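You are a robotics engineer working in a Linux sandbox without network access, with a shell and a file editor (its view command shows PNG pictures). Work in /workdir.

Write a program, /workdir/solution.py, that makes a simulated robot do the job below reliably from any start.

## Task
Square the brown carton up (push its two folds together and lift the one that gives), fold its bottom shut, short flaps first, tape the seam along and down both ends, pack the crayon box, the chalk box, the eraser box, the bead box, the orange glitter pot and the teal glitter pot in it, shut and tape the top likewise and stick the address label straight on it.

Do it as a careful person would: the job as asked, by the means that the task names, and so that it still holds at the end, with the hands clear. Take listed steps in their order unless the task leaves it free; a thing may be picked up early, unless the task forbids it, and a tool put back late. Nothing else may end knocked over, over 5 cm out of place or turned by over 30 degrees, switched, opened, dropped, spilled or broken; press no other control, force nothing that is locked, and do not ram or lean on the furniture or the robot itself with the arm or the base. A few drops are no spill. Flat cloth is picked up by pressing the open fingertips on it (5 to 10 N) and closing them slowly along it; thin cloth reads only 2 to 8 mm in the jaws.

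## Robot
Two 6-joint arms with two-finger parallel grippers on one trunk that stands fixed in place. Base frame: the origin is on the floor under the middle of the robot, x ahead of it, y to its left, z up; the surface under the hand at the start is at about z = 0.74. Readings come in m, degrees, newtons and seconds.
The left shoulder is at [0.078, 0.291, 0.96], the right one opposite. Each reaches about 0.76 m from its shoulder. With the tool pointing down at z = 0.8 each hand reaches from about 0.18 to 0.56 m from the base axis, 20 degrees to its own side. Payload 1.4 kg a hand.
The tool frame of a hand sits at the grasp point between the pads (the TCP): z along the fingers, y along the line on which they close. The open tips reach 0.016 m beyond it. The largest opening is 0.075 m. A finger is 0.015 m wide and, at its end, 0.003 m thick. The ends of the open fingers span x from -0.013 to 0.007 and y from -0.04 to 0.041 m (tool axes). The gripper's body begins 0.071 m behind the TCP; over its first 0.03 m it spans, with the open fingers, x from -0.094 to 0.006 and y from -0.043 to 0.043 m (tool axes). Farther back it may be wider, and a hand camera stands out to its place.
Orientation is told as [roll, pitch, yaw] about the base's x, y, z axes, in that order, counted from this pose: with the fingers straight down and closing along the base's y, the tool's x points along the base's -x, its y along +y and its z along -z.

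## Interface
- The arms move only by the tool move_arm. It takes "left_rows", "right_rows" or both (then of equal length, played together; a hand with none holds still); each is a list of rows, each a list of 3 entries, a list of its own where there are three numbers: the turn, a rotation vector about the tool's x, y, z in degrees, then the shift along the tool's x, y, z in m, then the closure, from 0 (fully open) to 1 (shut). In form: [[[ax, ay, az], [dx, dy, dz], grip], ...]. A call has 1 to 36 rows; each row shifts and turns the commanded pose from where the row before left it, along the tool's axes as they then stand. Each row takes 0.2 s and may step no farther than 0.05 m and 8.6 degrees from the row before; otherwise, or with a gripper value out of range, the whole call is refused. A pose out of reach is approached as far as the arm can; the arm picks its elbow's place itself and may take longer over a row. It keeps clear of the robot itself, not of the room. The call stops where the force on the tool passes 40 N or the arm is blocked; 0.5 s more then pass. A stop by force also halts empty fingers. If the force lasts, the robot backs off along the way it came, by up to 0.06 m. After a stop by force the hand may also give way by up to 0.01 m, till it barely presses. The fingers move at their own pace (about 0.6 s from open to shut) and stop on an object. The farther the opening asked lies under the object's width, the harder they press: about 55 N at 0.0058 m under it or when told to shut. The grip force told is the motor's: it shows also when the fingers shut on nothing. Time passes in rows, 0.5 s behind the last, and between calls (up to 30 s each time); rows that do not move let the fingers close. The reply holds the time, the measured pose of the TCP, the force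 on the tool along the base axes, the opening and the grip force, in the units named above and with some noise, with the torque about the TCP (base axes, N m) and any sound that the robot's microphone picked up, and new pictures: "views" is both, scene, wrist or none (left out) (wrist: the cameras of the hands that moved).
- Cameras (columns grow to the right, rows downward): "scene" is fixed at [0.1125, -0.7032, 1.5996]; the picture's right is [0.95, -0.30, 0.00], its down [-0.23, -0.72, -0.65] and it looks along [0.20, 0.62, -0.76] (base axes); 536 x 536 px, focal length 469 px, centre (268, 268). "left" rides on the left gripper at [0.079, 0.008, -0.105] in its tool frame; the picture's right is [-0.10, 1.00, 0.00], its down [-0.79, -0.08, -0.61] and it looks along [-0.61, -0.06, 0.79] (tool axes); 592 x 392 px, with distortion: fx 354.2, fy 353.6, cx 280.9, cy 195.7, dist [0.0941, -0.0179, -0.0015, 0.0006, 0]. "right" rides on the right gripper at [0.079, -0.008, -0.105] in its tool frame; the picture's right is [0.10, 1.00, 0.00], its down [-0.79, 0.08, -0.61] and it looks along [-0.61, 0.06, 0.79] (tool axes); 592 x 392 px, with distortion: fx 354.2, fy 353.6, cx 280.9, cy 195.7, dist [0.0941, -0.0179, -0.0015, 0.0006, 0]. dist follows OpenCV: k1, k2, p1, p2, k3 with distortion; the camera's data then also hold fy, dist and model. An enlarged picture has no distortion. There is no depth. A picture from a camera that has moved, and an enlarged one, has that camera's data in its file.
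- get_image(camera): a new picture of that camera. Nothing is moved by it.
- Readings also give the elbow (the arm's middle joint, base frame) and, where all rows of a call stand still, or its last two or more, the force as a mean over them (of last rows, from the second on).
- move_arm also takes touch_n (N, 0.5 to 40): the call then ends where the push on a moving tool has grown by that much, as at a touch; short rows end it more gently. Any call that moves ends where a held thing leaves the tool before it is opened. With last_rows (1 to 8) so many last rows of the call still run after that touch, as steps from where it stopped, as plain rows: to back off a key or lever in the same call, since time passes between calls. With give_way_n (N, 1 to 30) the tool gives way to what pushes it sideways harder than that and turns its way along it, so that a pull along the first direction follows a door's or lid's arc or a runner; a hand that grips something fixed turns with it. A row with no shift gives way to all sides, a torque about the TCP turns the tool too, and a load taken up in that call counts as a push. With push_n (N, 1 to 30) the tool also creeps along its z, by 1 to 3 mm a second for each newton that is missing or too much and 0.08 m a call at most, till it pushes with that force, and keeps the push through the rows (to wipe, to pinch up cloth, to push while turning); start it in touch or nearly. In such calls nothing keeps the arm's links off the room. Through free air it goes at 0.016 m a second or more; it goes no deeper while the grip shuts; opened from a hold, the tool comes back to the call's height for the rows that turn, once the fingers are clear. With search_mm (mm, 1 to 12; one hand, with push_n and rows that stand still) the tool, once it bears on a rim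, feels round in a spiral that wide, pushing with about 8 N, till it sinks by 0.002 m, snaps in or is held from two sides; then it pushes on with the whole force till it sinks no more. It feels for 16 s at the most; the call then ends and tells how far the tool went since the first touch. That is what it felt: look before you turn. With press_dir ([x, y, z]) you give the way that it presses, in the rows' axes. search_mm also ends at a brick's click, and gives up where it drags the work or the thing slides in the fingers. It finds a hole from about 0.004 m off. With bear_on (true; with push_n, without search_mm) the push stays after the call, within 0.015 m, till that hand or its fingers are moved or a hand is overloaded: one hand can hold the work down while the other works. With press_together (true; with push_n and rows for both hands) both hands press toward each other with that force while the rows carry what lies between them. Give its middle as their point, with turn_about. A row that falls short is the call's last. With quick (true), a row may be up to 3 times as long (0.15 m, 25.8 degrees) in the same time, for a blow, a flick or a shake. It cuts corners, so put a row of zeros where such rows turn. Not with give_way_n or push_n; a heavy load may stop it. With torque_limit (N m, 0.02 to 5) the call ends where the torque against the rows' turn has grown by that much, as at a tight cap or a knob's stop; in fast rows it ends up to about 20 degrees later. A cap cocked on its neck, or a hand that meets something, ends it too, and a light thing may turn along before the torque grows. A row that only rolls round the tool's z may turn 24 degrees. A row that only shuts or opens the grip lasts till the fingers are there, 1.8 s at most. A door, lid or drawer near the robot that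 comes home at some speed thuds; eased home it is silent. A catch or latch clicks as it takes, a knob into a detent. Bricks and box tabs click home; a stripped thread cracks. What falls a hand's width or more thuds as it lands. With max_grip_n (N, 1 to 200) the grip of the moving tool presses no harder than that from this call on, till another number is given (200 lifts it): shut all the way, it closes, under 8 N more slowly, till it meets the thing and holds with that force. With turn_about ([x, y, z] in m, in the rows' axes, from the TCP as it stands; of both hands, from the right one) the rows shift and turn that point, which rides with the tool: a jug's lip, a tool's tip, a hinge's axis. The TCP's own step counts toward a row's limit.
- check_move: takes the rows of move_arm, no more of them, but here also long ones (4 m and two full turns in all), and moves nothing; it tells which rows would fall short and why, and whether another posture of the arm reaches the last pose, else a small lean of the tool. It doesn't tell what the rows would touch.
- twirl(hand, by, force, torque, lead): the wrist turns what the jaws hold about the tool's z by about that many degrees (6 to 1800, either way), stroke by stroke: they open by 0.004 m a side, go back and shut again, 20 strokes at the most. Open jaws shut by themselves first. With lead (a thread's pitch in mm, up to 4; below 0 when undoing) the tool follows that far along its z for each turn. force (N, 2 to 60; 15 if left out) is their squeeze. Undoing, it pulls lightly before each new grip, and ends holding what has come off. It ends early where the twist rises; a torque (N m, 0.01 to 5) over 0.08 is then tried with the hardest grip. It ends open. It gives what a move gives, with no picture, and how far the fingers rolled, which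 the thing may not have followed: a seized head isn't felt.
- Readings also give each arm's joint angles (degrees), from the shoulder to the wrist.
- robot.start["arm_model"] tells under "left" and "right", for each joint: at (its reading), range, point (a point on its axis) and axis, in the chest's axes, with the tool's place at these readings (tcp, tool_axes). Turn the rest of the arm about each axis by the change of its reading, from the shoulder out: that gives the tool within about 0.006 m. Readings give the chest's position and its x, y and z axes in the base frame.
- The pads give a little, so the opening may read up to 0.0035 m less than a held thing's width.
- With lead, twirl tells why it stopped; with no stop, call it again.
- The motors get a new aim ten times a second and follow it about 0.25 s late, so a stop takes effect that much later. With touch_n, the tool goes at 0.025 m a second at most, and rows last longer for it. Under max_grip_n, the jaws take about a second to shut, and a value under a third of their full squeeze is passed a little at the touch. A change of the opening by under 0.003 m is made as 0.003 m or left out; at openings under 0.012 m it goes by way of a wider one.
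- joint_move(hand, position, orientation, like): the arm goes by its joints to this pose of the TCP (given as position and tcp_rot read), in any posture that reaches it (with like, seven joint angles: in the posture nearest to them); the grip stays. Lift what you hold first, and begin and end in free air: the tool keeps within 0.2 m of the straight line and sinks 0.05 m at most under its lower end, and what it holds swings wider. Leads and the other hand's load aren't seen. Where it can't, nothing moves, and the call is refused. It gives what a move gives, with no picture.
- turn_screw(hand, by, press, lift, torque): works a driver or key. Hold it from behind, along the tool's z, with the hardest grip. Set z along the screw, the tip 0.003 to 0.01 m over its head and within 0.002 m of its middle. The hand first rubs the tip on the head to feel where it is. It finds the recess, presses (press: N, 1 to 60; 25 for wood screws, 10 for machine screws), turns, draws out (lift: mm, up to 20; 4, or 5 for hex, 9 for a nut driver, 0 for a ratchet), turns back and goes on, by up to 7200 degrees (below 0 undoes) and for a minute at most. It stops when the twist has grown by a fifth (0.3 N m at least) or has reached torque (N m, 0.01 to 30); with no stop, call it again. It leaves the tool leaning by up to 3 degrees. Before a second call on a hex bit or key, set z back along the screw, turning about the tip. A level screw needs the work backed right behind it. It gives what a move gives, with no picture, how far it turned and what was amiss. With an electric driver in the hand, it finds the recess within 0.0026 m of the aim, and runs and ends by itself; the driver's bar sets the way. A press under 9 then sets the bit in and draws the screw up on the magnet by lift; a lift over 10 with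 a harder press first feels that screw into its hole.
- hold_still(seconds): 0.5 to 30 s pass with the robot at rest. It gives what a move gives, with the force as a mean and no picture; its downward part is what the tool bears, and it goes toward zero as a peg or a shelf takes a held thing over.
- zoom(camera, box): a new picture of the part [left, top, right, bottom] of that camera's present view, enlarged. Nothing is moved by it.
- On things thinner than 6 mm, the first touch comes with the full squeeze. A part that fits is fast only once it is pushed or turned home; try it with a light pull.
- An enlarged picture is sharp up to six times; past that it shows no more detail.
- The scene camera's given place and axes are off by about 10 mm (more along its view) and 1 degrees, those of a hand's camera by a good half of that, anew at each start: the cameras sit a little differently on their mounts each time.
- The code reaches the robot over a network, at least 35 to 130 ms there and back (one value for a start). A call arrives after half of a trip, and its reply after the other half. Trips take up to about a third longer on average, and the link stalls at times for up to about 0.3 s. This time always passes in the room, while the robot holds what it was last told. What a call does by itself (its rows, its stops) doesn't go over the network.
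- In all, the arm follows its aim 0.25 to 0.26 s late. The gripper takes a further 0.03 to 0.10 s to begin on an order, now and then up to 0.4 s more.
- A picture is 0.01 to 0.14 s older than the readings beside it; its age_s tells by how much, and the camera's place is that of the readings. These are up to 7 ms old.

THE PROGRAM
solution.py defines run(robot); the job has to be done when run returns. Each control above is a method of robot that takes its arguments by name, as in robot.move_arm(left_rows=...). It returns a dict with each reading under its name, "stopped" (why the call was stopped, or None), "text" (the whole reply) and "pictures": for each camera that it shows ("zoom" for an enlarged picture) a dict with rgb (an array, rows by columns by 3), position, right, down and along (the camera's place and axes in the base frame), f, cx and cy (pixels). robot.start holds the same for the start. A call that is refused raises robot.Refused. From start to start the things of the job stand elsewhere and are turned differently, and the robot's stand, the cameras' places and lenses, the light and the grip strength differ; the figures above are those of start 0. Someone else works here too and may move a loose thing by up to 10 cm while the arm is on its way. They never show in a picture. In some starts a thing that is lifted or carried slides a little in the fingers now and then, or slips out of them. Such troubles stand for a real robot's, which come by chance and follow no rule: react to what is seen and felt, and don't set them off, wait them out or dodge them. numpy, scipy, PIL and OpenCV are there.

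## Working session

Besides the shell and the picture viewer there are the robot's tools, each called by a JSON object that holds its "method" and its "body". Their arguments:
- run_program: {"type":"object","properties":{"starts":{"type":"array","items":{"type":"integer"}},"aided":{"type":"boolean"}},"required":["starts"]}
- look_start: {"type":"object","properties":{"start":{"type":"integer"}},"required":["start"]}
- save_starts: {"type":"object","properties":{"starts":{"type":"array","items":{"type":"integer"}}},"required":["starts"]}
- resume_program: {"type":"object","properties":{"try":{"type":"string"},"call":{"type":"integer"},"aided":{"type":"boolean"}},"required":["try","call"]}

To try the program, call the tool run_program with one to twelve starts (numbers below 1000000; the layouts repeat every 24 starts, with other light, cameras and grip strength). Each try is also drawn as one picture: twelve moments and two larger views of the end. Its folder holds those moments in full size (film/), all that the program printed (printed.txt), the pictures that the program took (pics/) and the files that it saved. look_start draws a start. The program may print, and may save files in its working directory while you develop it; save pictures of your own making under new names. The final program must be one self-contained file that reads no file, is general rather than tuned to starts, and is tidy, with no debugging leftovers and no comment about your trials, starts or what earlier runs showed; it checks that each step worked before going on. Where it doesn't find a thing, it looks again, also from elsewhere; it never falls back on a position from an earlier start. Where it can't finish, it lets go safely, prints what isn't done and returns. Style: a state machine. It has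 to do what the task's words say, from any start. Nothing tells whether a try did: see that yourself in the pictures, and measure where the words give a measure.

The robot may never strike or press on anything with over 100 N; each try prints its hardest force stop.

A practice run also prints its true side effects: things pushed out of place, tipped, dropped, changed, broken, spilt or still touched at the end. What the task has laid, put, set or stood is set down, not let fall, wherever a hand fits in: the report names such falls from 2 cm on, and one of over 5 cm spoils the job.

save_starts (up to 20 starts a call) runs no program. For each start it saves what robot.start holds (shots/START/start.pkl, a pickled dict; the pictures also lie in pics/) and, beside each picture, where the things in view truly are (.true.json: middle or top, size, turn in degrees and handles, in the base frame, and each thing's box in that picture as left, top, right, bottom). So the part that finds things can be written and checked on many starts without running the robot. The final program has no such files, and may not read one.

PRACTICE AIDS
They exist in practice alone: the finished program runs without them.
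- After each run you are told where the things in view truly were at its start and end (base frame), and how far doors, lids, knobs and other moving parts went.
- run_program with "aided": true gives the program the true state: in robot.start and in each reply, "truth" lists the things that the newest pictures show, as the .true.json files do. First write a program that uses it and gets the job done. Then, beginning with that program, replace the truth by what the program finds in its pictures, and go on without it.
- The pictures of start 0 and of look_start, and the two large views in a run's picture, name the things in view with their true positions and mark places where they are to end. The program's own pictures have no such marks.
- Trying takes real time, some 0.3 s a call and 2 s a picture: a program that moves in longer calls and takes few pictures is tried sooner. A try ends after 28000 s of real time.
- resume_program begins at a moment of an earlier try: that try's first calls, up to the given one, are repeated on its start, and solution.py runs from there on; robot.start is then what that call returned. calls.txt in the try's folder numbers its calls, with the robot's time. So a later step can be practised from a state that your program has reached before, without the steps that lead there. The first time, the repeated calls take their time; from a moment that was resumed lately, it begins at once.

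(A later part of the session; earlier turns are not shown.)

View /workdir/tmp/m.png

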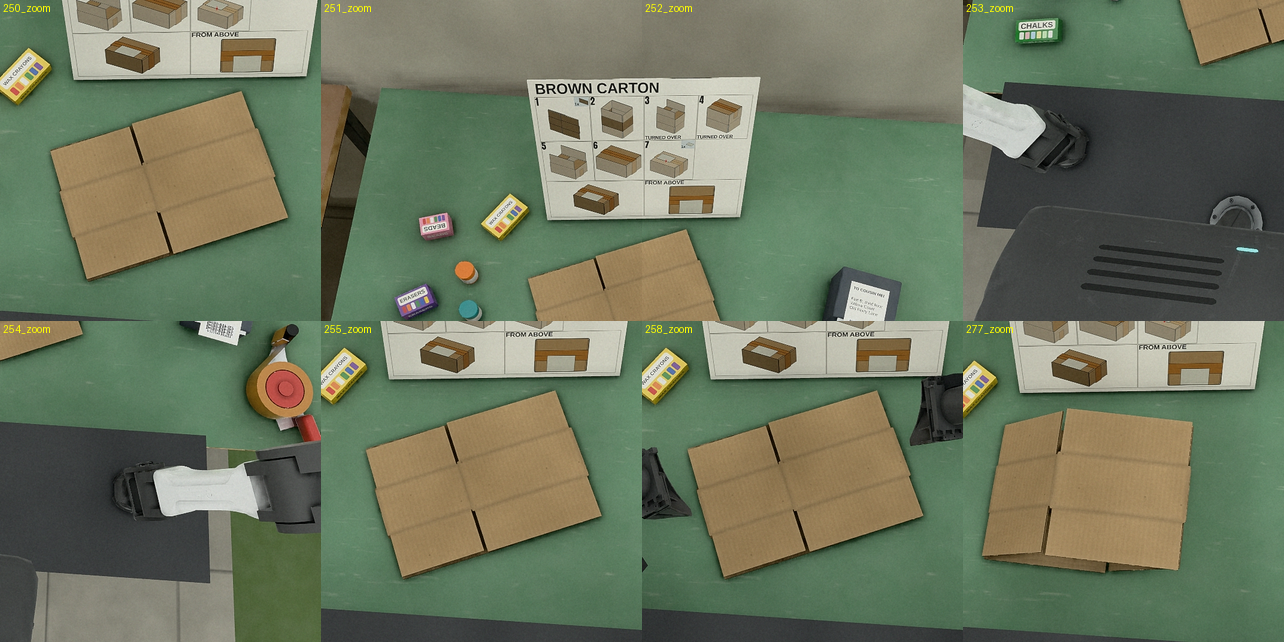

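```bash
cd /workdir && python3 - <<'E'
exec(open('dev/ed.py').read())
sub('d_body','''        for poses in [*zip(lefts, rights), (lefts[-1], rights[-1])]:
            self.move(*((pose, pull - force * Z) for pose, pull in zip(poses, pulls)), speed=.05, spin=20); arms("drag")
''','''        for k in [*range(len(lefts)), *[-1] * 5]:
            self.move(*zip((lefts[k], rights[k]), pulls - force * Z), speed=.05, spin=20); arms("drag")
            if k < 0 and max(norm(arm.lag[:2]) for arm in self.arms.values()) < .005:
                return
''')
sub('g1_square','''    def open(self):
        body, along = self.body, self.flat.R[:, 0]
        body.move([(self.backing(corner), force * along) for corner, force in self.OPENING],
                  [(self.leading(corner), 1, -force * along - 3 * Z * (corner > 70)) for corner, force in self.OPENING],
''','''    def fetch(self, tube):
        """Take a tube that lies half open between the fingertips, and bring it here."""
        body, here, ways = self.body, self.lying(tube.corner, self.fold(tube.corner)).pose, []
        frames = [tube.pose.toward(here, part) for part in np.linspace(0, 1, 5)]
        for hand, hold in zip(HANDS, (self.backing(tube.corner), self.leading(tube.corner).shifted(-.01 * Z))):
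            way = [(frame @ here.inverse() @ hold, 3.5 * SIDE[hand] * frame.R[:, 0]) for frame in frames]
            before = way[0][0].shifted(-.02 * unit(way[0][1]))
            body.approach(hand, before.shifted(.015 * Z), 1, 0)
            ways.append([before, *way])
        body.move(*ways, speed=.04, spin=20); dbg("fetched")

    def open(self, beyond=0):
        body, along = self.body, self.flat.R[:, 0]
        steps = [(corner, force) for corner, force in self.OPENING if corner > min(beyond, 120)]
        body.move([(self.backing(corner), force * along) for corner, force in steps],
                  [(self.leading(corner), 1, -force * along - 3 * Z * (corner > 70)) for corner, force in steps],
''')
sub('h_job','''            self.carton = self.work._replace(corner=tube.corner)
            self.outcomes = [self.carton, tube, *toppled(self.carton)]
            max((StandingUp(body, hand, LEFT, tube, self.carton) for hand in HANDS), key=lambda plan: min(plan.room, 3)).stand()
        return "true_up"
''','''            upright = self.work._replace(corner=tube.corner)
            plan = max((StandingUp(body, hand, LEFT, tube, upright) for hand in HANDS), key=lambda plan: min(plan.room, 3))
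            if (plan.room < 0 or tube.corner < 45) and self.visits["reopen"] < 3:
                return "reopen"
            self.carton, self.outcomes = upright, [upright, tube, *toppled(upright)]
            plan.stand()
        return "true_up"

    def reopen(self):
        """Open a tube once more that has sprung back too far, or that lies out of reach."""
        squaring, tube = Squaring(self.body, self.flat_goal), self.carton
        self.outcomes = [squaring.lying(60), squaring.lying(35, -.16), tube]
        squaring.fetch(tube)
        self.body.things["carton"] = self.outcomes[0]
        squaring.open(tube.corner + 8); dbg("reopened")
        return "stand_up"
''')
sub('h_job','''    AFTER_TROUBLE = {"square": "stand_up", "true_up": "stand_up", "fold": "review", "tape": "review", "check_tape": "review",
                     "lean": "review", "pack": "centre"}''','''    AFTER_TROUBLE = {"square": "stand_up", "reopen": "stand_up", "true_up": "stand_up", "fold": "review", "tape": "review",
                     "check_tape": "review", "lean": "review", "pack": "centre"}''')
sub('h_job','''        if near(self.flat, self.flat_goal, .01, 4) or squaring_room(body, self.flat, self.work) > 8:''','''        slack = max(self.visits["place_flat"] / 4, 1)
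        if near(self.flat, self.flat_goal, .01 * slack, 4 * slack) or squaring_room(body, self.flat, self.work) > 8:''')
sub('h_job','''        body, carton = self.body, self.see_carton(bend=(0,) * 4)

        def in_the_way(shift):
            hull, spare = Block(carton.hull.pose.shifted(shift), carton.hull.half), 12 * shift.any()''','''        body, upright = self.body, SQUARE not in self.todo
        carton = self.see_carton(bend=(0,) * 4) if upright else body.things["carton"]

        def in_the_way(shift):
            hull, spare = moved(getattr(carton, "hull", carton), BASE.shifted(shift)), 12 * shift.any()''')
sub('h_job','''        if shift.any():
            self.slide_carton(carton.pose.shifted(shift))''','''        if shift.any() and not upright:
            return None
        if shift.any():
            self.slide_carton(carton.pose.shifted(shift))''')
E
grep -n "def moved" -A3 src/a_head.py
for f in runs/15[78]_start*/log.txt; do echo -n "$(echo $f | cut -c6-17): "; grep -a -B7 " at 126 " $f | grep -a " flat (\| at 126" | sed -E 's/.* flat (.*)/\1/; s/.*at 126 l (\S+) (e\S+).* r (\S+) (e\S+).* (T\S+ -?[0-9]+).*/\2 \4 \5/' | tr '\n' ' '; grep -a -A3 "== stand_up" $f | grep -ao "th[0-9]*\|stand.*" | head -2 | sed 's/np.float64//; s/([0-9.-]\{9,\})//' | tr '\n' ' '; echo; done
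```

```text
131:def moved(box, frame):
132-    return Block(frame @ box.pose, box.half)
133-
134-
157_start240: (403,9) -65.5 (403,9) -65.6 e(1,-1,0) e(-11,7,3) T(371,71,811) 34 stand_up #237 t367 wall 442 th2 
157_start242: (433,78) -81.2 (433,78) -81.2 e(-1,-4,0) e(-12,8,4) T(429,150,809) 24 stand_up #169 t273 wall 329 th66 
157_start245: (449,86) -81.4 (449,86) -81.4 e(-1,-4,1) e(-11,5,3) T(434,151,811) 14 stand_up #159 t269 wall 326 th69 
157_start246: (421,45) -79.4 (421,45) -79.4 e(-2,-3,0) e(-9,7,5) T(412,111,812) 20 stand_up #219 t322 wall 382 th64 
157_start247: (514,39) -85.5 (514,40) -85.5 e(-3,-6,3) e(-9,6,2) T(511,101,812) 11 stand_up #232 t340 wall 410 th67 
157_start252: (441,88) -80.6 (441,88) -80.6 e(-2,-5,-2) e(-9,6,2) T(431,158,810) 18 stand_up #216 t347 wall 406 th65 
157_start254: (446,45) -91.6 (446,45) -91.6 e(-1,-5,2) e(-6,6,2) T(451,111,811) 10 stand_up #164 t244 wall 302 th67 
157_start255: (501,31) -79.5 (501,31) -79.5 e(-3,-6,0) e(-13,6,2) T(498,100,811) 43 stand_up #170 t270 wall 323 th66 
157_start258: (485,73) -76.9 (485,73) -76.9 e(-4,-4,0) e(-13,8,1) T(468,143,810) 34 stand_up #183 t279 wall 337 th66 
157_start260: (450,93) -79.8 (450,93) -79.8 e(-2,-4,-1) e(-11,7,1) T(441,165,810) 8 stand_up #171 t278 wall 346 th66 
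157_start262: (431,-2) -99.6 (431,-2) -99.6 e(-1,-6,1) e(-6,5,2) T(446,63,810) 9 stand_up #232 t328 wall 383 th64 
157_start263: (452,48) -88.8 (453,48) -88.8 e(-3,-5,0) e(-5,5,3) T(446,113,811) 8 stand_up #195 t296 wall 374 th68 
158_start265: (487,-7) -74.5 (487,-7) -74.5 e(-4,-3,-2) e(-10,6,3) T(470,64,809) 42 stand_up #206 t317 wall 356 th67 
158_start266: (452,79) -81.0 (452,79) -81.0 e(-1,-6,-1) e(-9,6,3) T(449,146,811) 28 stand_up #172 t279 wall 317 th65 
158_start267: (454,112) -69.9 (454,112) -69.9 e(3,-4,-1) e(-12,4,3) T(419,179,810) 42 stand_up #156 t229 wall 256 th67 
158_start268: (441,-41) -108.1 (441,-41) -108.1 e(-5,-7,0) e(-2,5,1) T(458,21,810) -19 stand_up #208 t303 wall 325 th65 
158_start271: 
158_start272: (510,51) -101.9 (510,52) -101.9 e(-5,-7,-2) e(-3,2,2) T(518,112,811) -11 stand_up #153 t232 wall 254 th63 
158_start273: (445,84) -81.9 (445,84) -81.8 e(-3,-3,0) e(-12,8,3) T(440,151,811) 8 stand_up #202 t313 wall 367 th64 
158_start274: (434,-101) -123.6 (434,-101) -123.6 e(-10,-11,7) e(-3,0,-7) T(437,-92,722) -32 (424,-111) -122.0 (424,-111) -122.0 e(-6,-7,1) e(2,2,1) T(470,-57,812) -40 stand_up #201 t307 wall 346 th2 
158_start275: (494,-49) -90.6 (494,-49) -90.6 e(-4,-5,3) e(-9,8,1) T(500,19,811) 17 stand_up #152 t228 wall 245 th67 
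158_start278: (445,46) -91.1 (445,46) -91.1 e(-2,-4,1) e(-6,7,3) T(444,114,811) 10 stand_up #168 t255 wall 269 th65 
158_start281: (490,73) -79.9 (491,73) -80.0 e(-2,-5,1) e(-10,8,2) T(478,143,812) 37 stand_up #156 t238 wall 258 th66 
158_start282: (486,76) -75.8 (486,76) -75.8 e(-3,-4,-1) e(-12,7,3) T(465,153,807) 66 stand_up #180 t292 wall 323 th66 
```

```bash
cd /workdir && wc -l src/*.py && diff -r src src_160 | head -200
```

```text
   160 src/a_head.py
   243 src/b_arm.py
   163 src/c_cam.py
   472 src/d_body.py
   175 src/e_flat.py
    72 src/f_carton.py
   255 src/g1_square.py
   259 src/g2_flaps.py
   214 src/g3_tape.py
    32 src/g4_turn.py
   194 src/g5_pack.py
   176 src/g6_label.py
   459 src/g7_see.py
   520 src/h_job.py
  3394 total
diff -r src/d_body.py src_160/d_body.py
182,185c182,183
<         for k in [*range(len(lefts)), *[-1] * 5]:
<             self.move(*zip((lefts[k], rights[k]), pulls - force * Z), speed=.05, spin=20); arms("drag")
<             if k < 0 and max(norm(arm.lag[:2]) for arm in self.arms.values()) < .005:
<                 return
---
>         for poses in [*zip(lefts, rights), (lefts[-1], rights[-1])]:
>             self.move(*((pose, pull - force * Z) for pose, pull in zip(poses, pulls)), speed=.05, spin=20); arms("drag")
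diff -r src/g1_square.py src_160/g1_square.py
162,173c162
<     def fetch(self, tube):
<         """Take a tube that lies half open between the fingertips, and bring it here."""
<         body, here, ways = self.body, self.lying(tube.corner, self.fold(tube.corner)).pose, []
<         frames = [tube.pose.toward(here, part) for part in np.linspace(0, 1, 5)]
<         for hand, hold in zip(HANDS, (self.backing(tube.corner), self.leading(tube.corner).shifted(-.01 * Z))):
<             way = [(frame @ here.inverse() @ hold, 3.5 * SIDE[hand] * frame.R[:, 0]) for frame in frames]
<             before = way[0][0].shifted(-.02 * unit(way[0][1]))
<             body.approach(hand, before.shifted(.015 * Z), 1, 0)
<             ways.append([before, *way])
<         body.move(*ways, speed=.04, spin=20); dbg("fetched")
< 
<     def open(self, beyond=0):
---
>     def open(self):
175,177c164,165
<         steps = [(corner, force) for corner, force in self.OPENING if corner > min(beyond, 120)]
<         body.move([(self.backing(corner), force * along) for corner, force in steps],
<                   [(self.leading(corner), 1, -force * along - 3 * Z * (corner > 70)) for corner, force in steps],
---
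>         body.move([(self.backing(corner), force * along) for corner, force in self.OPENING],
>                   [(self.leading(corner), 1, -force * along - 3 * Z * (corner > 70)) for corner, force in self.OPENING],
diff -r src/h_job.py src_160/h_job.py
53,54c53,54
<     AFTER_TROUBLE = {"square": "stand_up", "reopen": "stand_up", "true_up": "stand_up", "fold": "review", "tape": "review",
<                      "check_tape": "review", "lean": "review", "pack": "centre"}
---
>     AFTER_TROUBLE = {"square": "stand_up", "true_up": "stand_up", "fold": "review", "tape": "review", "check_tape": "review",
>                      "lean": "review", "pack": "centre"}
256,257c256
<         slack = max(self.visits["place_flat"] / 4, 1)
<         if near(self.flat, self.flat_goal, .01 * slack, 4 * slack) or squaring_room(body, self.flat, self.work) > 8:
---
>         if near(self.flat, self.flat_goal, .01, 4) or squaring_room(body, self.flat, self.work) > 8:
284,289c283,285
<             upright = self.work._replace(corner=tube.corner)
<             plan = max((StandingUp(body, hand, LEFT, tube, upright) for hand in HANDS), key=lambda plan: min(plan.room, 3))
<             if (plan.room < 0 or tube.corner < 45) and self.visits["reopen"] < 3:
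<                 return "reopen"
<             self.carton, self.outcomes = upright, [upright, tube, *toppled(upright)]
<             plan.stand()
---
>             self.carton = self.work._replace(corner=tube.corner)
>             self.outcomes = [self.carton, tube, *toppled(self.carton)]
>             max((StandingUp(body, hand, LEFT, tube, self.carton) for hand in HANDS), key=lambda plan: min(plan.room, 3)).stand()
292,300d287
<     def reopen(self):
<         """Open a tube once more that has sprung back too far, or that lies out of reach."""
<         squaring, tube = Squaring(self.body, self.flat_goal), self.carton
<         self.outcomes = [squaring.lying(60), squaring.lying(35, -.16), tube]
<         squaring.fetch(tube)
<         self.body.things["carton"] = self.outcomes[0]
<         squaring.open(tube.corner + 8); dbg("reopened")
<         return "stand_up"
< 
495,496c482
<         body, upright = self.body, SQUARE not in self.todo
<         carton = self.see_carton(bend=(0,) * 4) if upright else body.things["carton"]
---
>         body, carton = self.body, self.see_carton(bend=(0,) * 4)
499c485
<             hull, spare = moved(getattr(carton, "hull", carton), BASE.shifted(shift)), 12 * shift.any()
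---
>             hull, spare = Block(carton.hull.pose.shifted(shift), carton.hull.half), 12 * shift.any()
504,505d489
<         if shift.any() and not upright:
<             return None
```

```bash
cd /workdir && cat src/h_job.py
```

```text
# ---------------------------------------------------------------- laying out the work

def work_spot(card, on_table):
    """The carton as it is to stand: in easy reach, well on the table and clear of the card."""
    def cost(carton):
        return abs(carton.pose.p[0] - .47) + 10 * (max(.11 - on_table(carton.pose.p), 0) + max(.04 - gap(carton.hull, [card]), 0))

    return min((standing(x, -.05 - .5 * max(x - .47, 0), -37) for x in np.arange(.43, .531, .005)), key=cost)


def work_zones(carton, beside=.14):
    """What must be free round the carton, for the hands and for the gun."""
    ground = level(*carton.pose.p[:2], TABLE, carton.pose.yaw)
    return [block(ground, (-.2, -.14, 0), (.15, beside, .06)), block(ground, (-.2, -.04, 0), (.22, .04, .06))]


def squaring_room(body, flat, work):
    squaring = Squaring(body, flat)
    return min(squaring.room, StandingUp(body, "left", LEFT, squaring.lying(60), work._replace(corner=60)).room)


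def squaring_spot(body, flat, work):
    """The place nearest to the flat carton where it can be squared and stood up."""
    places = [level(x, y, TABLE, yaw) for x in (.43, .45, .47, .49) for y in (0, .04, .08, .12) for yaw in (-100, -90, -80)]
    places = [place for place in places if gap(moved(FLAT, place), [body.things["card"]]) > .015]
    places.sort(key=lambda place: norm(place.p - flat.p) + .002 * abs(wrap(place.yaw - flat.yaw)))
    rooms = []
    for place in [flat] + places:
        rooms.append(squaring_room(body, place, work))
        if rooms[-1] > (8 if place is flat else 11):
            break
    log("  squaring rooms", ints(rooms))
    return ([flat] + places)[int(np.argmax(rooms))]


# ---------------------------------------------------------------- the job

ANY_CARD = block(BASE, (.6, -.45, .7), (1.2, .4, 1.04))
SQUARE, LABEL_ON, GUN_BACK = "square the carton up", "stick the label on", "put the tape gun back"
SHUT_END = {end: f"fold the {end} shut and tape it" for end in ("bottom", "top")}
PACK = {name: f"pack the {name}" for name in GOODS}


class Job:
    """The state machine. Each state does one step, checks it and names the next state.

    After trouble the hands let go and draw back, and the state begins again with a new look."""

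    TRIES = {"make_room": 16, "place_flat": 14, "square": 8, "stand_up": 10, "true_up": 6, "crease": 8, "centre": 12, "turn": 10, "pack": 12,
             "label": 10}
    AFTER_TROUBLE = {"square": "stand_up", "reopen": "stand_up", "true_up": "stand_up", "fold": "review", "tape": "review",
                     "check_tape": "review", "lean": "review", "pack": "centre"}

    def __init__(self, robot):
        self.body = Body(robot)
        self.eyes = Eyes(self.body)
        self.state, self.visits = "find_carton", Counter()
        self.todo = [SQUARE, SHUT_END["bottom"], *PACK.values(), SHUT_END["top"], LABEL_ON]
        self.flat = self.flat_goal = self.outcomes = self.carton = self.work = None
        self.gun_home = self.gun_rest = self.gun_grip = self.in_hand = self.labelling = None

    def step(self):
        self.visits[self.state] += 1
        if self.visits[self.state] > self.TRIES.get(self.state, 5):
            print(f"{self.state}: giving up")
            self.state = "return_gun" if GUN_BACK in self.todo and self.state != "return_gun" else None
            return
        try:
            self.state = getattr(self, self.state)()
        except Exception as trouble:
            print(f"{self.state}: {trouble}"); log("TROUBLE", self.state, trouble, where(trouble))
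            self.state = self.AFTER_TROUBLE.get(self.state, self.state)
            self.recover()

    def recover(self):
        for _ in range(3):
            try:
                return self.let_go()
            except Exception as trouble:
                print(f"letting go: {trouble}"); log("TROUBLE", "let_go", trouble, where(trouble))

    def let_go(self):
        """Put down what is held, stop pressing, and draw the hands back."""
        body = self.body
        if "gun" not in body.things and body.right.held is not None and body.right.width > .014:
            self.lay_gun(self.gun_rest)
        if body.left.held is not None and body.left.width > .02:
            self.put_aside()
        for hand, arm in body.arms.items():
            arm.carry()
            body.move(**{hand: [FREE] + [closure(arm.width + .02)] * 3 * arm.pinching}, max_grip_n=200)
        for hand in HANDS:
            body.leave(hand)
        body.park(*HANDS)

    def done(self, step):
        if step in self.todo:
            self.todo.remove(step)
            self.visits.clear()

    @property
    def end(self):
        """The end of the carton that is being shut."""
        return "bottom" if SHUT_END["bottom"] in self.todo else "top"

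    def see_carton(self, *guesses, **doubt):
        guesses, doubt["board"] = guesses or [self.carton], LABELLED_BOARD if self.labelling else BOARD
        carton = self.eyes.carton(guesses, **doubt) or self.eyes.carton(guesses, **{**doubt, "spread": .05, "turn": 20})
        if carton is None:
            raise Trouble("the carton is not as expected")
        self.carton = carton
        return carton

    # -------------------------------------------------------------- getting ready

    def find_carton(self):
        body = self.body
        body.move(left=0.0, right=0.0)
        body.things["card"] = ANY_CARD
        self.flat = self.eyes.flat()
        self.eyes.seek("card")
        return "calibrate"

    def calibrate(self):
        body, sightings = self.body, {}
        for hand, arm in body.arms.items():
            sightings[hand] = []
            for pose in calibration_poses(body, hand, self.flat, 11):
                body.travel(hand, pose)
                body.wait(.5)
                camera = body.picture(hand)
                edges = aligned_on_flat(camera, self.flat)
                if edges is not None:
                    sightings[hand].append(Sighting(arm.q - WIND_UP * arm.strain, camera, edges))
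            body.park(hand)
        before, self.flat = self.flat, self.eyes.flat(self.flat)
        camera = body.look(self.flat.p, .28)
        spot = spot_flat(camera) or self.flat
        edges = aligned_on_flat(camera, level(*spot.p, self.flat.yaw + wrap(spot.yaw - self.flat.yaw, 180)))
        if not near(before, self.flat, .005, 1.5) or edges is None or min(map(len, sightings.values())) < 6:
            return "calibrate"
        self.flat = calibrate(body, self.flat, sightings, [Sighting(None, camera, edges)])
        return "survey"

    def survey(self):
        body, eyes = self.body, self.eyes
        body.table = TABLE_MIDDLE
        missing = eyes.seek("card", "gun", "feeder", *GOODS)
        if missing:
            raise Trouble("not to be seen: " + ", ".join(missing))
        self.work = work_spot(body.things["card"], eyes.on_table)
        self.flat = eyes.flat(self.flat)
        self.flat_goal = squaring_spot(body, self.flat, self.work); log("  work", self.work.pose.p, "flat", self.flat.p, round(self.flat.yaw), "->", self.flat_goal.p, round(self.flat_goal.yaw))
        return "shift_gun"

    def zones(self, beside=.14):
        """What must be kept free for the steps to come."""
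        zones = work_zones(self.work, beside)
        if SQUARE in self.todo:
            zones += [moved(FLAT, frame) for frame in sliding_way(self.flat, self.flat_goal, FLAT, self.body.things["card"])]
            zones.append(block(self.flat_goal, (-.265, -.09, 0), (.225, .11, .06)))
        return zones

    def take_gun(self, wanted=None):
        """Take the gun up, in the wanted grip if it lies well for that; give the grip."""
        body, eyes = self.body, self.eyes
        for _ in range(4):
            gun = eyes.places["gun"] if "gun" in body.things else eyes.find("gun")
            grip = grip_for(body, gun, wanted)
            over_gun(body, gun, grip)
            if eyes.confirm("gun", "right"):
                self.gun_rest = self.gun_rest or eyes.places["gun"]
                if take_gun(body, eyes.places["gun"], grip):
                    return grip
                body.right.carry()
                eyes.find("gun")
        raise Trouble("the tape gun could not be taken")

    def rest_gun(self, held, wanted):
        self.gun_rest = gun_rest(self.body, held, wanted, self.zones() + self.body.hulls(), self.eyes.on_table)
        self.lay_gun(self.gun_rest)

    def fetch_gun(self, wanted):
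        """Take the gun up in this grip. If it lies badly for that, lay it better first."""
        for _ in range(3):
            grip = self.take_gun(wanted)
            if grip is wanted:
                return
            self.rest_gun(grip, wanted)
        raise Trouble("the tape gun cannot be taken as it must")

    def lay_gun(self, place):
        lay_gun(self.body, place)
        self.eyes.note("gun", place)
        self.eyes.confirm("gun", "right")
        gun = self.eyes.places["gun"]
        if not (is_flat(gun) and near(gun, place, .025, 12)):
            raise Trouble("the tape gun does not lie where it was put")

    def shift_gun(self):
        """Lay the gun out of the way, and turned so that it can be taken for taping."""
        grip = self.take_gun()
        if self.gun_home is None:
            self.gun_home, self.gun_grip = self.eyes.places["gun"], grip
            self.todo.append(GUN_BACK)
        self.rest_gun(grip, REVERSED)
        self.body.park("right")
        return "make_room"

    def take(self, name, to_pack):
        """Look at one of the goods closely and take it up; tell whether the jaws hold it."""
        body, eyes = self.body, self.eyes
        body.travel("left", body.lookout("left", eyes.places[name].p, .2), 0)
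        if not eyes.confirm(name, "left"):
            return False
        place = eyes.places[name]
        grip, room = best_grip(body, name, place, to_pack)
        if room < 4:
            if not to_pack:
                eyes.note(name, draw_in(body, name, place))
            return False
        over_good(body, name, place, grip)
        if eyes.gone(name, "left"):
            return False
        self.in_hand = name
        if not pick(body, name, place, grip):
            raise Trouble(f"the {name} is not held")
        return True

    def put_aside(self):
        body, good = self.body, GOODS[self.in_hand]
        spots = grid((.27, .18), (.6, .56), .02, TABLE).reshape(-1, 3)
        gaps = np.min([distance_to(zone, spots) for zone in self.zones(.17)] + [self.eyes.on_table(spots)], 0)
        place = set_aside(body, self.in_hand, spots[gaps > good.size[0] / 2 + .025, :2])
        self.eyes.note(self.in_hand, place)

    def make_room(self):
        """Move the goods that lie in the way of the work."""
        for name in GOODS:
            if name not in self.body.things:
                self.eyes.find(name)
            if gap(self.body.things[name], self.zones(.17)) < .008:
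                if self.take(name, False):
                    self.put_aside()
                return "make_room"
        self.body.park("left")
        return "place_flat"

    # -------------------------------------------------------------- opening the carton

    def place_flat(self):
        body = self.body
        self.flat = self.eyes.flat(self.flat)
        slack = max(self.visits["place_flat"] / 4, 1)
        if near(self.flat, self.flat_goal, .01 * slack, 4 * slack) or squaring_room(body, self.flat, self.work) > 8:
            return "square"
        way = sliding_way(self.flat, self.flat_goal, FLAT, body.things["card"])
        self.flat = slide(body, way, FLAT, FLAT_PRESSES)
        body.things["carton"] = moved(FLAT, self.flat)
        body.park(*HANDS)
        return "place_flat"

    def square(self):
        body = self.body
        squaring = Squaring(body, self.flat)
        width, force = ((.012, 18), (.015, 21), (.009, 21))[(self.visits["square"] - 1) % 3]
        self.outcomes = [squaring.lying(60), squaring.lying(35, -.16), squaring.lying(4, -.18)]
        squaring.reach(width)
        if not near(self.eyes.flat(self.flat), self.flat, .006, 2) or not squaring.pop(force):
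            return "place_flat"
        body.things["carton"] = self.outcomes[0]
        squaring.open(); dbg("opened")
        return "stand_up"

    def stand_up(self):
        body = self.body
        body.park("right")
        tube = self.see_carton(*self.outcomes, spread=.025, shear=14)
        if not 15 < tube.corner < 165:
            return "place_flat"
        if tube.pose.R[2, 2] < .5:
            upright = self.work._replace(corner=tube.corner)
            plan = max((StandingUp(body, hand, LEFT, tube, upright) for hand in HANDS), key=lambda plan: min(plan.room, 3))
            if (plan.room < 0 or tube.corner < 45) and self.visits["reopen"] < 3:
                return "reopen"
            self.carton, self.outcomes = upright, [upright, tube, *toppled(upright)]
            plan.stand()
        return "true_up"

    def reopen(self):
        """Open a tube once more that has sprung back too far, or that lies out of reach."""
        squaring, tube = Squaring(self.body, self.flat_goal), self.carton
        self.outcomes = [squaring.lying(60), squaring.lying(35, -.16), tube]
        squaring.fetch(tube)
        self.body.things["carton"] = self.outcomes[0]
        squaring.open(tube.corner + 8); dbg("reopened")
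        return "stand_up"

    def true_up(self):
        """Bring the tube to its spot and square it, with the far flap leaned in as a brace."""
        carton = self.see_carton(spread=.02, turn=10, shear=12)
        lean_far_flap(self.body, carton, truing_shapes(carton, self.work)); dbg("trued")
        self.carton = self.work.folded([FAR], 25)
        self.body.park("left")
        return "crease"

    def crease(self):
        body, carton = self.body, self.see_carton(shear=10, bend=(6, 15, 6, 6))
        if carton.upper[FAR] < 10 or abs(carton.corner - 90) > 16 or not near(carton.pose, self.work.pose, .03, 10):
            return "true_up"
        if carton.upper[FAR] > 42 and abs(carton.corner - 90) < 9:
            self.done(SQUARE)
            return "centre"
        crease_far_flap(body, carton); dbg("creased")
        self.carton = body.things["carton"] = carton.folded([FAR], 60)._replace(corner=90.0)
        body.park("right")
        return "crease"

    # -------------------------------------------------------------- shutting and taping an end

    def fold(self):
        folding = Folding(self.body, self.eyes, self.carton._replace(corner=90.0))
        if self.carton.upper[LEFT] < 30:
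            folding.short_flaps()
        folding.left_flap()
        self.carton = folding.right_flap()
        return "tape"

    def see_flaps(self):
        """See from all sides how the upper flaps stand; tell whether they are shut."""
        self.carton = self.carton._replace(upper=(70.0, 70.0, 25.0, 45.0))
        carton = self.see_carton(views=3, spread=.025, turn=10, shear=4, bend=(25,) * 4)
        if min(carton.upper[RIGHT:]) > 78:
            self.carton = carton._replace(upper=SHUT)
        return self.carton.upper == SHUT

    def review(self):
        return "check_tape" if self.see_flaps() else "centre"

    def tape(self):
        body = self.body
        if not body.left.force.any():
            self.carton = hold_shut(body, self.eyes, self.carton)
        self.fetch_gun(REVERSED)
        carton = self.see_carton(spread=.008, turn=3, bend=(0, 0, 15, 15))
        if min(carton.upper) < 78:
            raise Trouble("the flaps are not shut")
        if wrap(carton.pose.yaw - self.work.pose.yaw) < -9:
            raise Trouble("the carton has turned too far")
        carton = self.carton = carton._replace(upper=SHUT)
        taping = Taping(body, carton)
        taping.begin(); dbg("begun")
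        taping.hold_down(carton); dbg("held")
        taping.finish(); dbg("cut")
        self.lay_gun(self.gun_rest)
        body.move(left=[FREE, body.left.aimed.shifted(.04 * Z)])
        body.park(*HANDS)
        return "check_tape"

    def check_tape(self):
        if self.eyes.tape_missing(self.see_carton(bend=(0,) * 4)):
            self.see_flaps()
            return "centre"
        end = self.end
        self.done(SHUT_END[end])
        return "turn" if end == "bottom" else "label"

    def turn(self):
        """Tip the carton from its open flaps onto its end, and from there stand it on its bottom."""
        body = self.body
        carton = self.carton = self.eyes.posture(self.carton)
        if carton.pose.R[2, 2] < .5:
            self.carton = standing(*self.work.pose.p[:2], self.work.pose.yaw, lower=SHUT)
            StandingUp(body, "right", FAR, carton, self.carton).stand()
        elif carton.lower == SHUT:
            if not near(carton.pose, self.work.pose, .01, 3.5):
                self.slide_carton(self.work.pose)
            return "centre"
        elif near(carton.pose, self.work.pose, .03, 12):
            self.carton = postures(carton)[1]
            tip_over(body, carton)
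        else:
            self.slide_carton(self.work.pose)
        body.park(*HANDS)
        return "turn"

    def slide_carton(self, goal):
        """Slide the carton toward a place, or turn it on the spot if it is mainly turned from it."""
        body, carton = self.body, self.carton
        turn = wrap(goal.yaw - carton.pose.yaw)
        turning = norm((goal.p - carton.pose.p)[:2]) < min(.018, .003 * abs(turn))
        goal = level(*(carton.pose if turning else goal).p[:2], carton.pose.p[2], goal.yaw)
        shape = moved(carton.hull, carton.pose.inverse())
        way = sliding_way(carton.pose, goal, shape, body.things["card"])
        pairs = couples(np.sign(turn)) if turning else CARTON_CLAMPS
        pose = slide(body, way, shape, [np.array(pair) + SAG * (carton.lower == SHUT) for pair in pairs])
        self.carton = body.things["carton"] = carton._replace(pose=pose)
        self.see_carton(bend=(6 * (carton.upper != SHUT),) * 4)

    def centre(self):
        if not near(self.carton.pose, self.work.pose, .018, 5.5):
            self.slide_carton(self.work.pose)
            return "centre"
        if self.end == "top" and set(PACK.values()) & set(self.todo):
            return "pack"
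        if self.carton.upper == SHUT:
            return "tape"
        return "lean" if self.carton.upper[FAR] < 10 else "fold"

    def pack(self):
        body, eyes = self.body, self.eyes
        body.park("right")
        name = next(name for name, step in PACK.items() if step in self.todo)
        if name not in body.things and eyes.seek(name):
            if not eyes.in_carton(name, self.carton):
                raise Trouble(f"the {name} is not to be seen")
            self.done(PACK[name])
            return "centre"
        to_pack = best_grip(body, name, eyes.places[name], True)[1] > 6
        if not self.take(name, to_pack):
            return "pack"
        if not to_pack:
            self.put_aside()
            return "pack"
        put_in(body, self.carton, name)
        if eyes.in_carton(name, self.carton) or eyes.seek(name):
            self.done(PACK[name])
        self.see_carton(spread=.006, turn=3); inside_view(self)
        return "centre"

    def lean(self):
        self.body.park("left")
        lean_far_flap(self.body, self.carton)
        self.carton = self.carton.folded([FAR], 25)
        self.body.park("right")
        self.see_carton(bend=(6, 15, 6, 6))
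        return "centre"

    # -------------------------------------------------------------- the label, and clearing up

    def label(self):
        body, eyes = self.body, self.eyes
        if self.labelling and self.labelling.taken:
            return "stick_label"
        self.see_carton(bend=(0,) * 4)
        body.travel("right", body.lookout("right", eyes.places["feeder"].p + ON_FEEDER, .25))
        if not eyes.confirm("feeder", "right"):
            return "label"
        elsewhere = labelling_spots(body.surroundings, eyes.on_table) if self.visits["label"] < 6 else []
        labelling = Labelling(body, eyes.places["feeder"].shifted(ON_FEEDER), self.carton, elsewhere)
        if labelling.carton is not self.carton:
            self.slide_carton(labelling.carton.pose)
            body.park("left")
            return "label"
        self.labelling = labelling
        labelling.take(); label_view(self, self.labelling, "taken")
        return "stick_label"

    def stick_label(self):
        labelling = self.labelling
        if not labelling.taken:
            return "smooth_label"
        labelling.bring(); label_view(self, labelling, "laid")
        for _ in range(3):
            laid = self.eyes.label(labelling.place, LAYING[2])
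            if laid is None:
                self.labelling = None
                return "label"
            if laid.contrast < 1.3 or near(laid.found, labelling.place, .02, 4) or not labelling.correct(laid.found):
                break
        labelling.stick()
        return "smooth_label"

    def see_label(self):
        """The label on the lid, and whether it lies straight and in its place."""
        before = self.labelling.carton.pose
        place = self.see_carton(bend=(0,) * 4).pose @ before.inverse() @ self.labelling.place
        label = self.eyes.label(place)
        if label is None:
            raise Trouble("the label is not on the lid")
        return label.found, near(label.found, place, .03, 10)

    def smooth_label(self):
        label, _ = self.see_label()
        smooth(self.body, self.carton, label)
        self.body.park(*HANDS)
        _, straight = self.see_label(); label_view(self, self.labelling, "smoothed")
        if straight:
            self.done(LABEL_ON)
        return "return_gun"

    def return_gun(self):
        body, upright = self.body, SQUARE not in self.todo
        carton = self.see_carton(bend=(0,) * 4) if upright else body.things["carton"]

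        def in_the_way(shift):
            hull, spare = moved(getattr(carton, "hull", carton), BASE.shifted(shift)), 12 * shift.any()
            free, beside = (grip_rooms(body, [self.gun_home], [self.gun_grip], obstacles)[0] for obstacles in ([], [hull]))
            return 1000 * gun_room(self.gun_home, [hull]) < 13 + spare or beside < min(6 + spare, free - 1)

        shift = next(y * Y for y in np.arange(0, .3, .01) if y > .28 or not in_the_way(y * Y))
        if shift.any() and not upright:
            return None
        if shift.any():
            self.slide_carton(carton.pose.shifted(shift))
            return "return_gun"
        self.fetch_gun(self.gun_grip)
        self.lay_gun(self.gun_home)
        body.park(*HANDS)
        self.done(GUN_BACK)
        return None


def run(robot):
    job = Job(robot)
    while job.state:
        job.step()
    print("Not done: " + "; ".join(job.todo) if job.todo else "The carton is packed, taped and labelled.")
```

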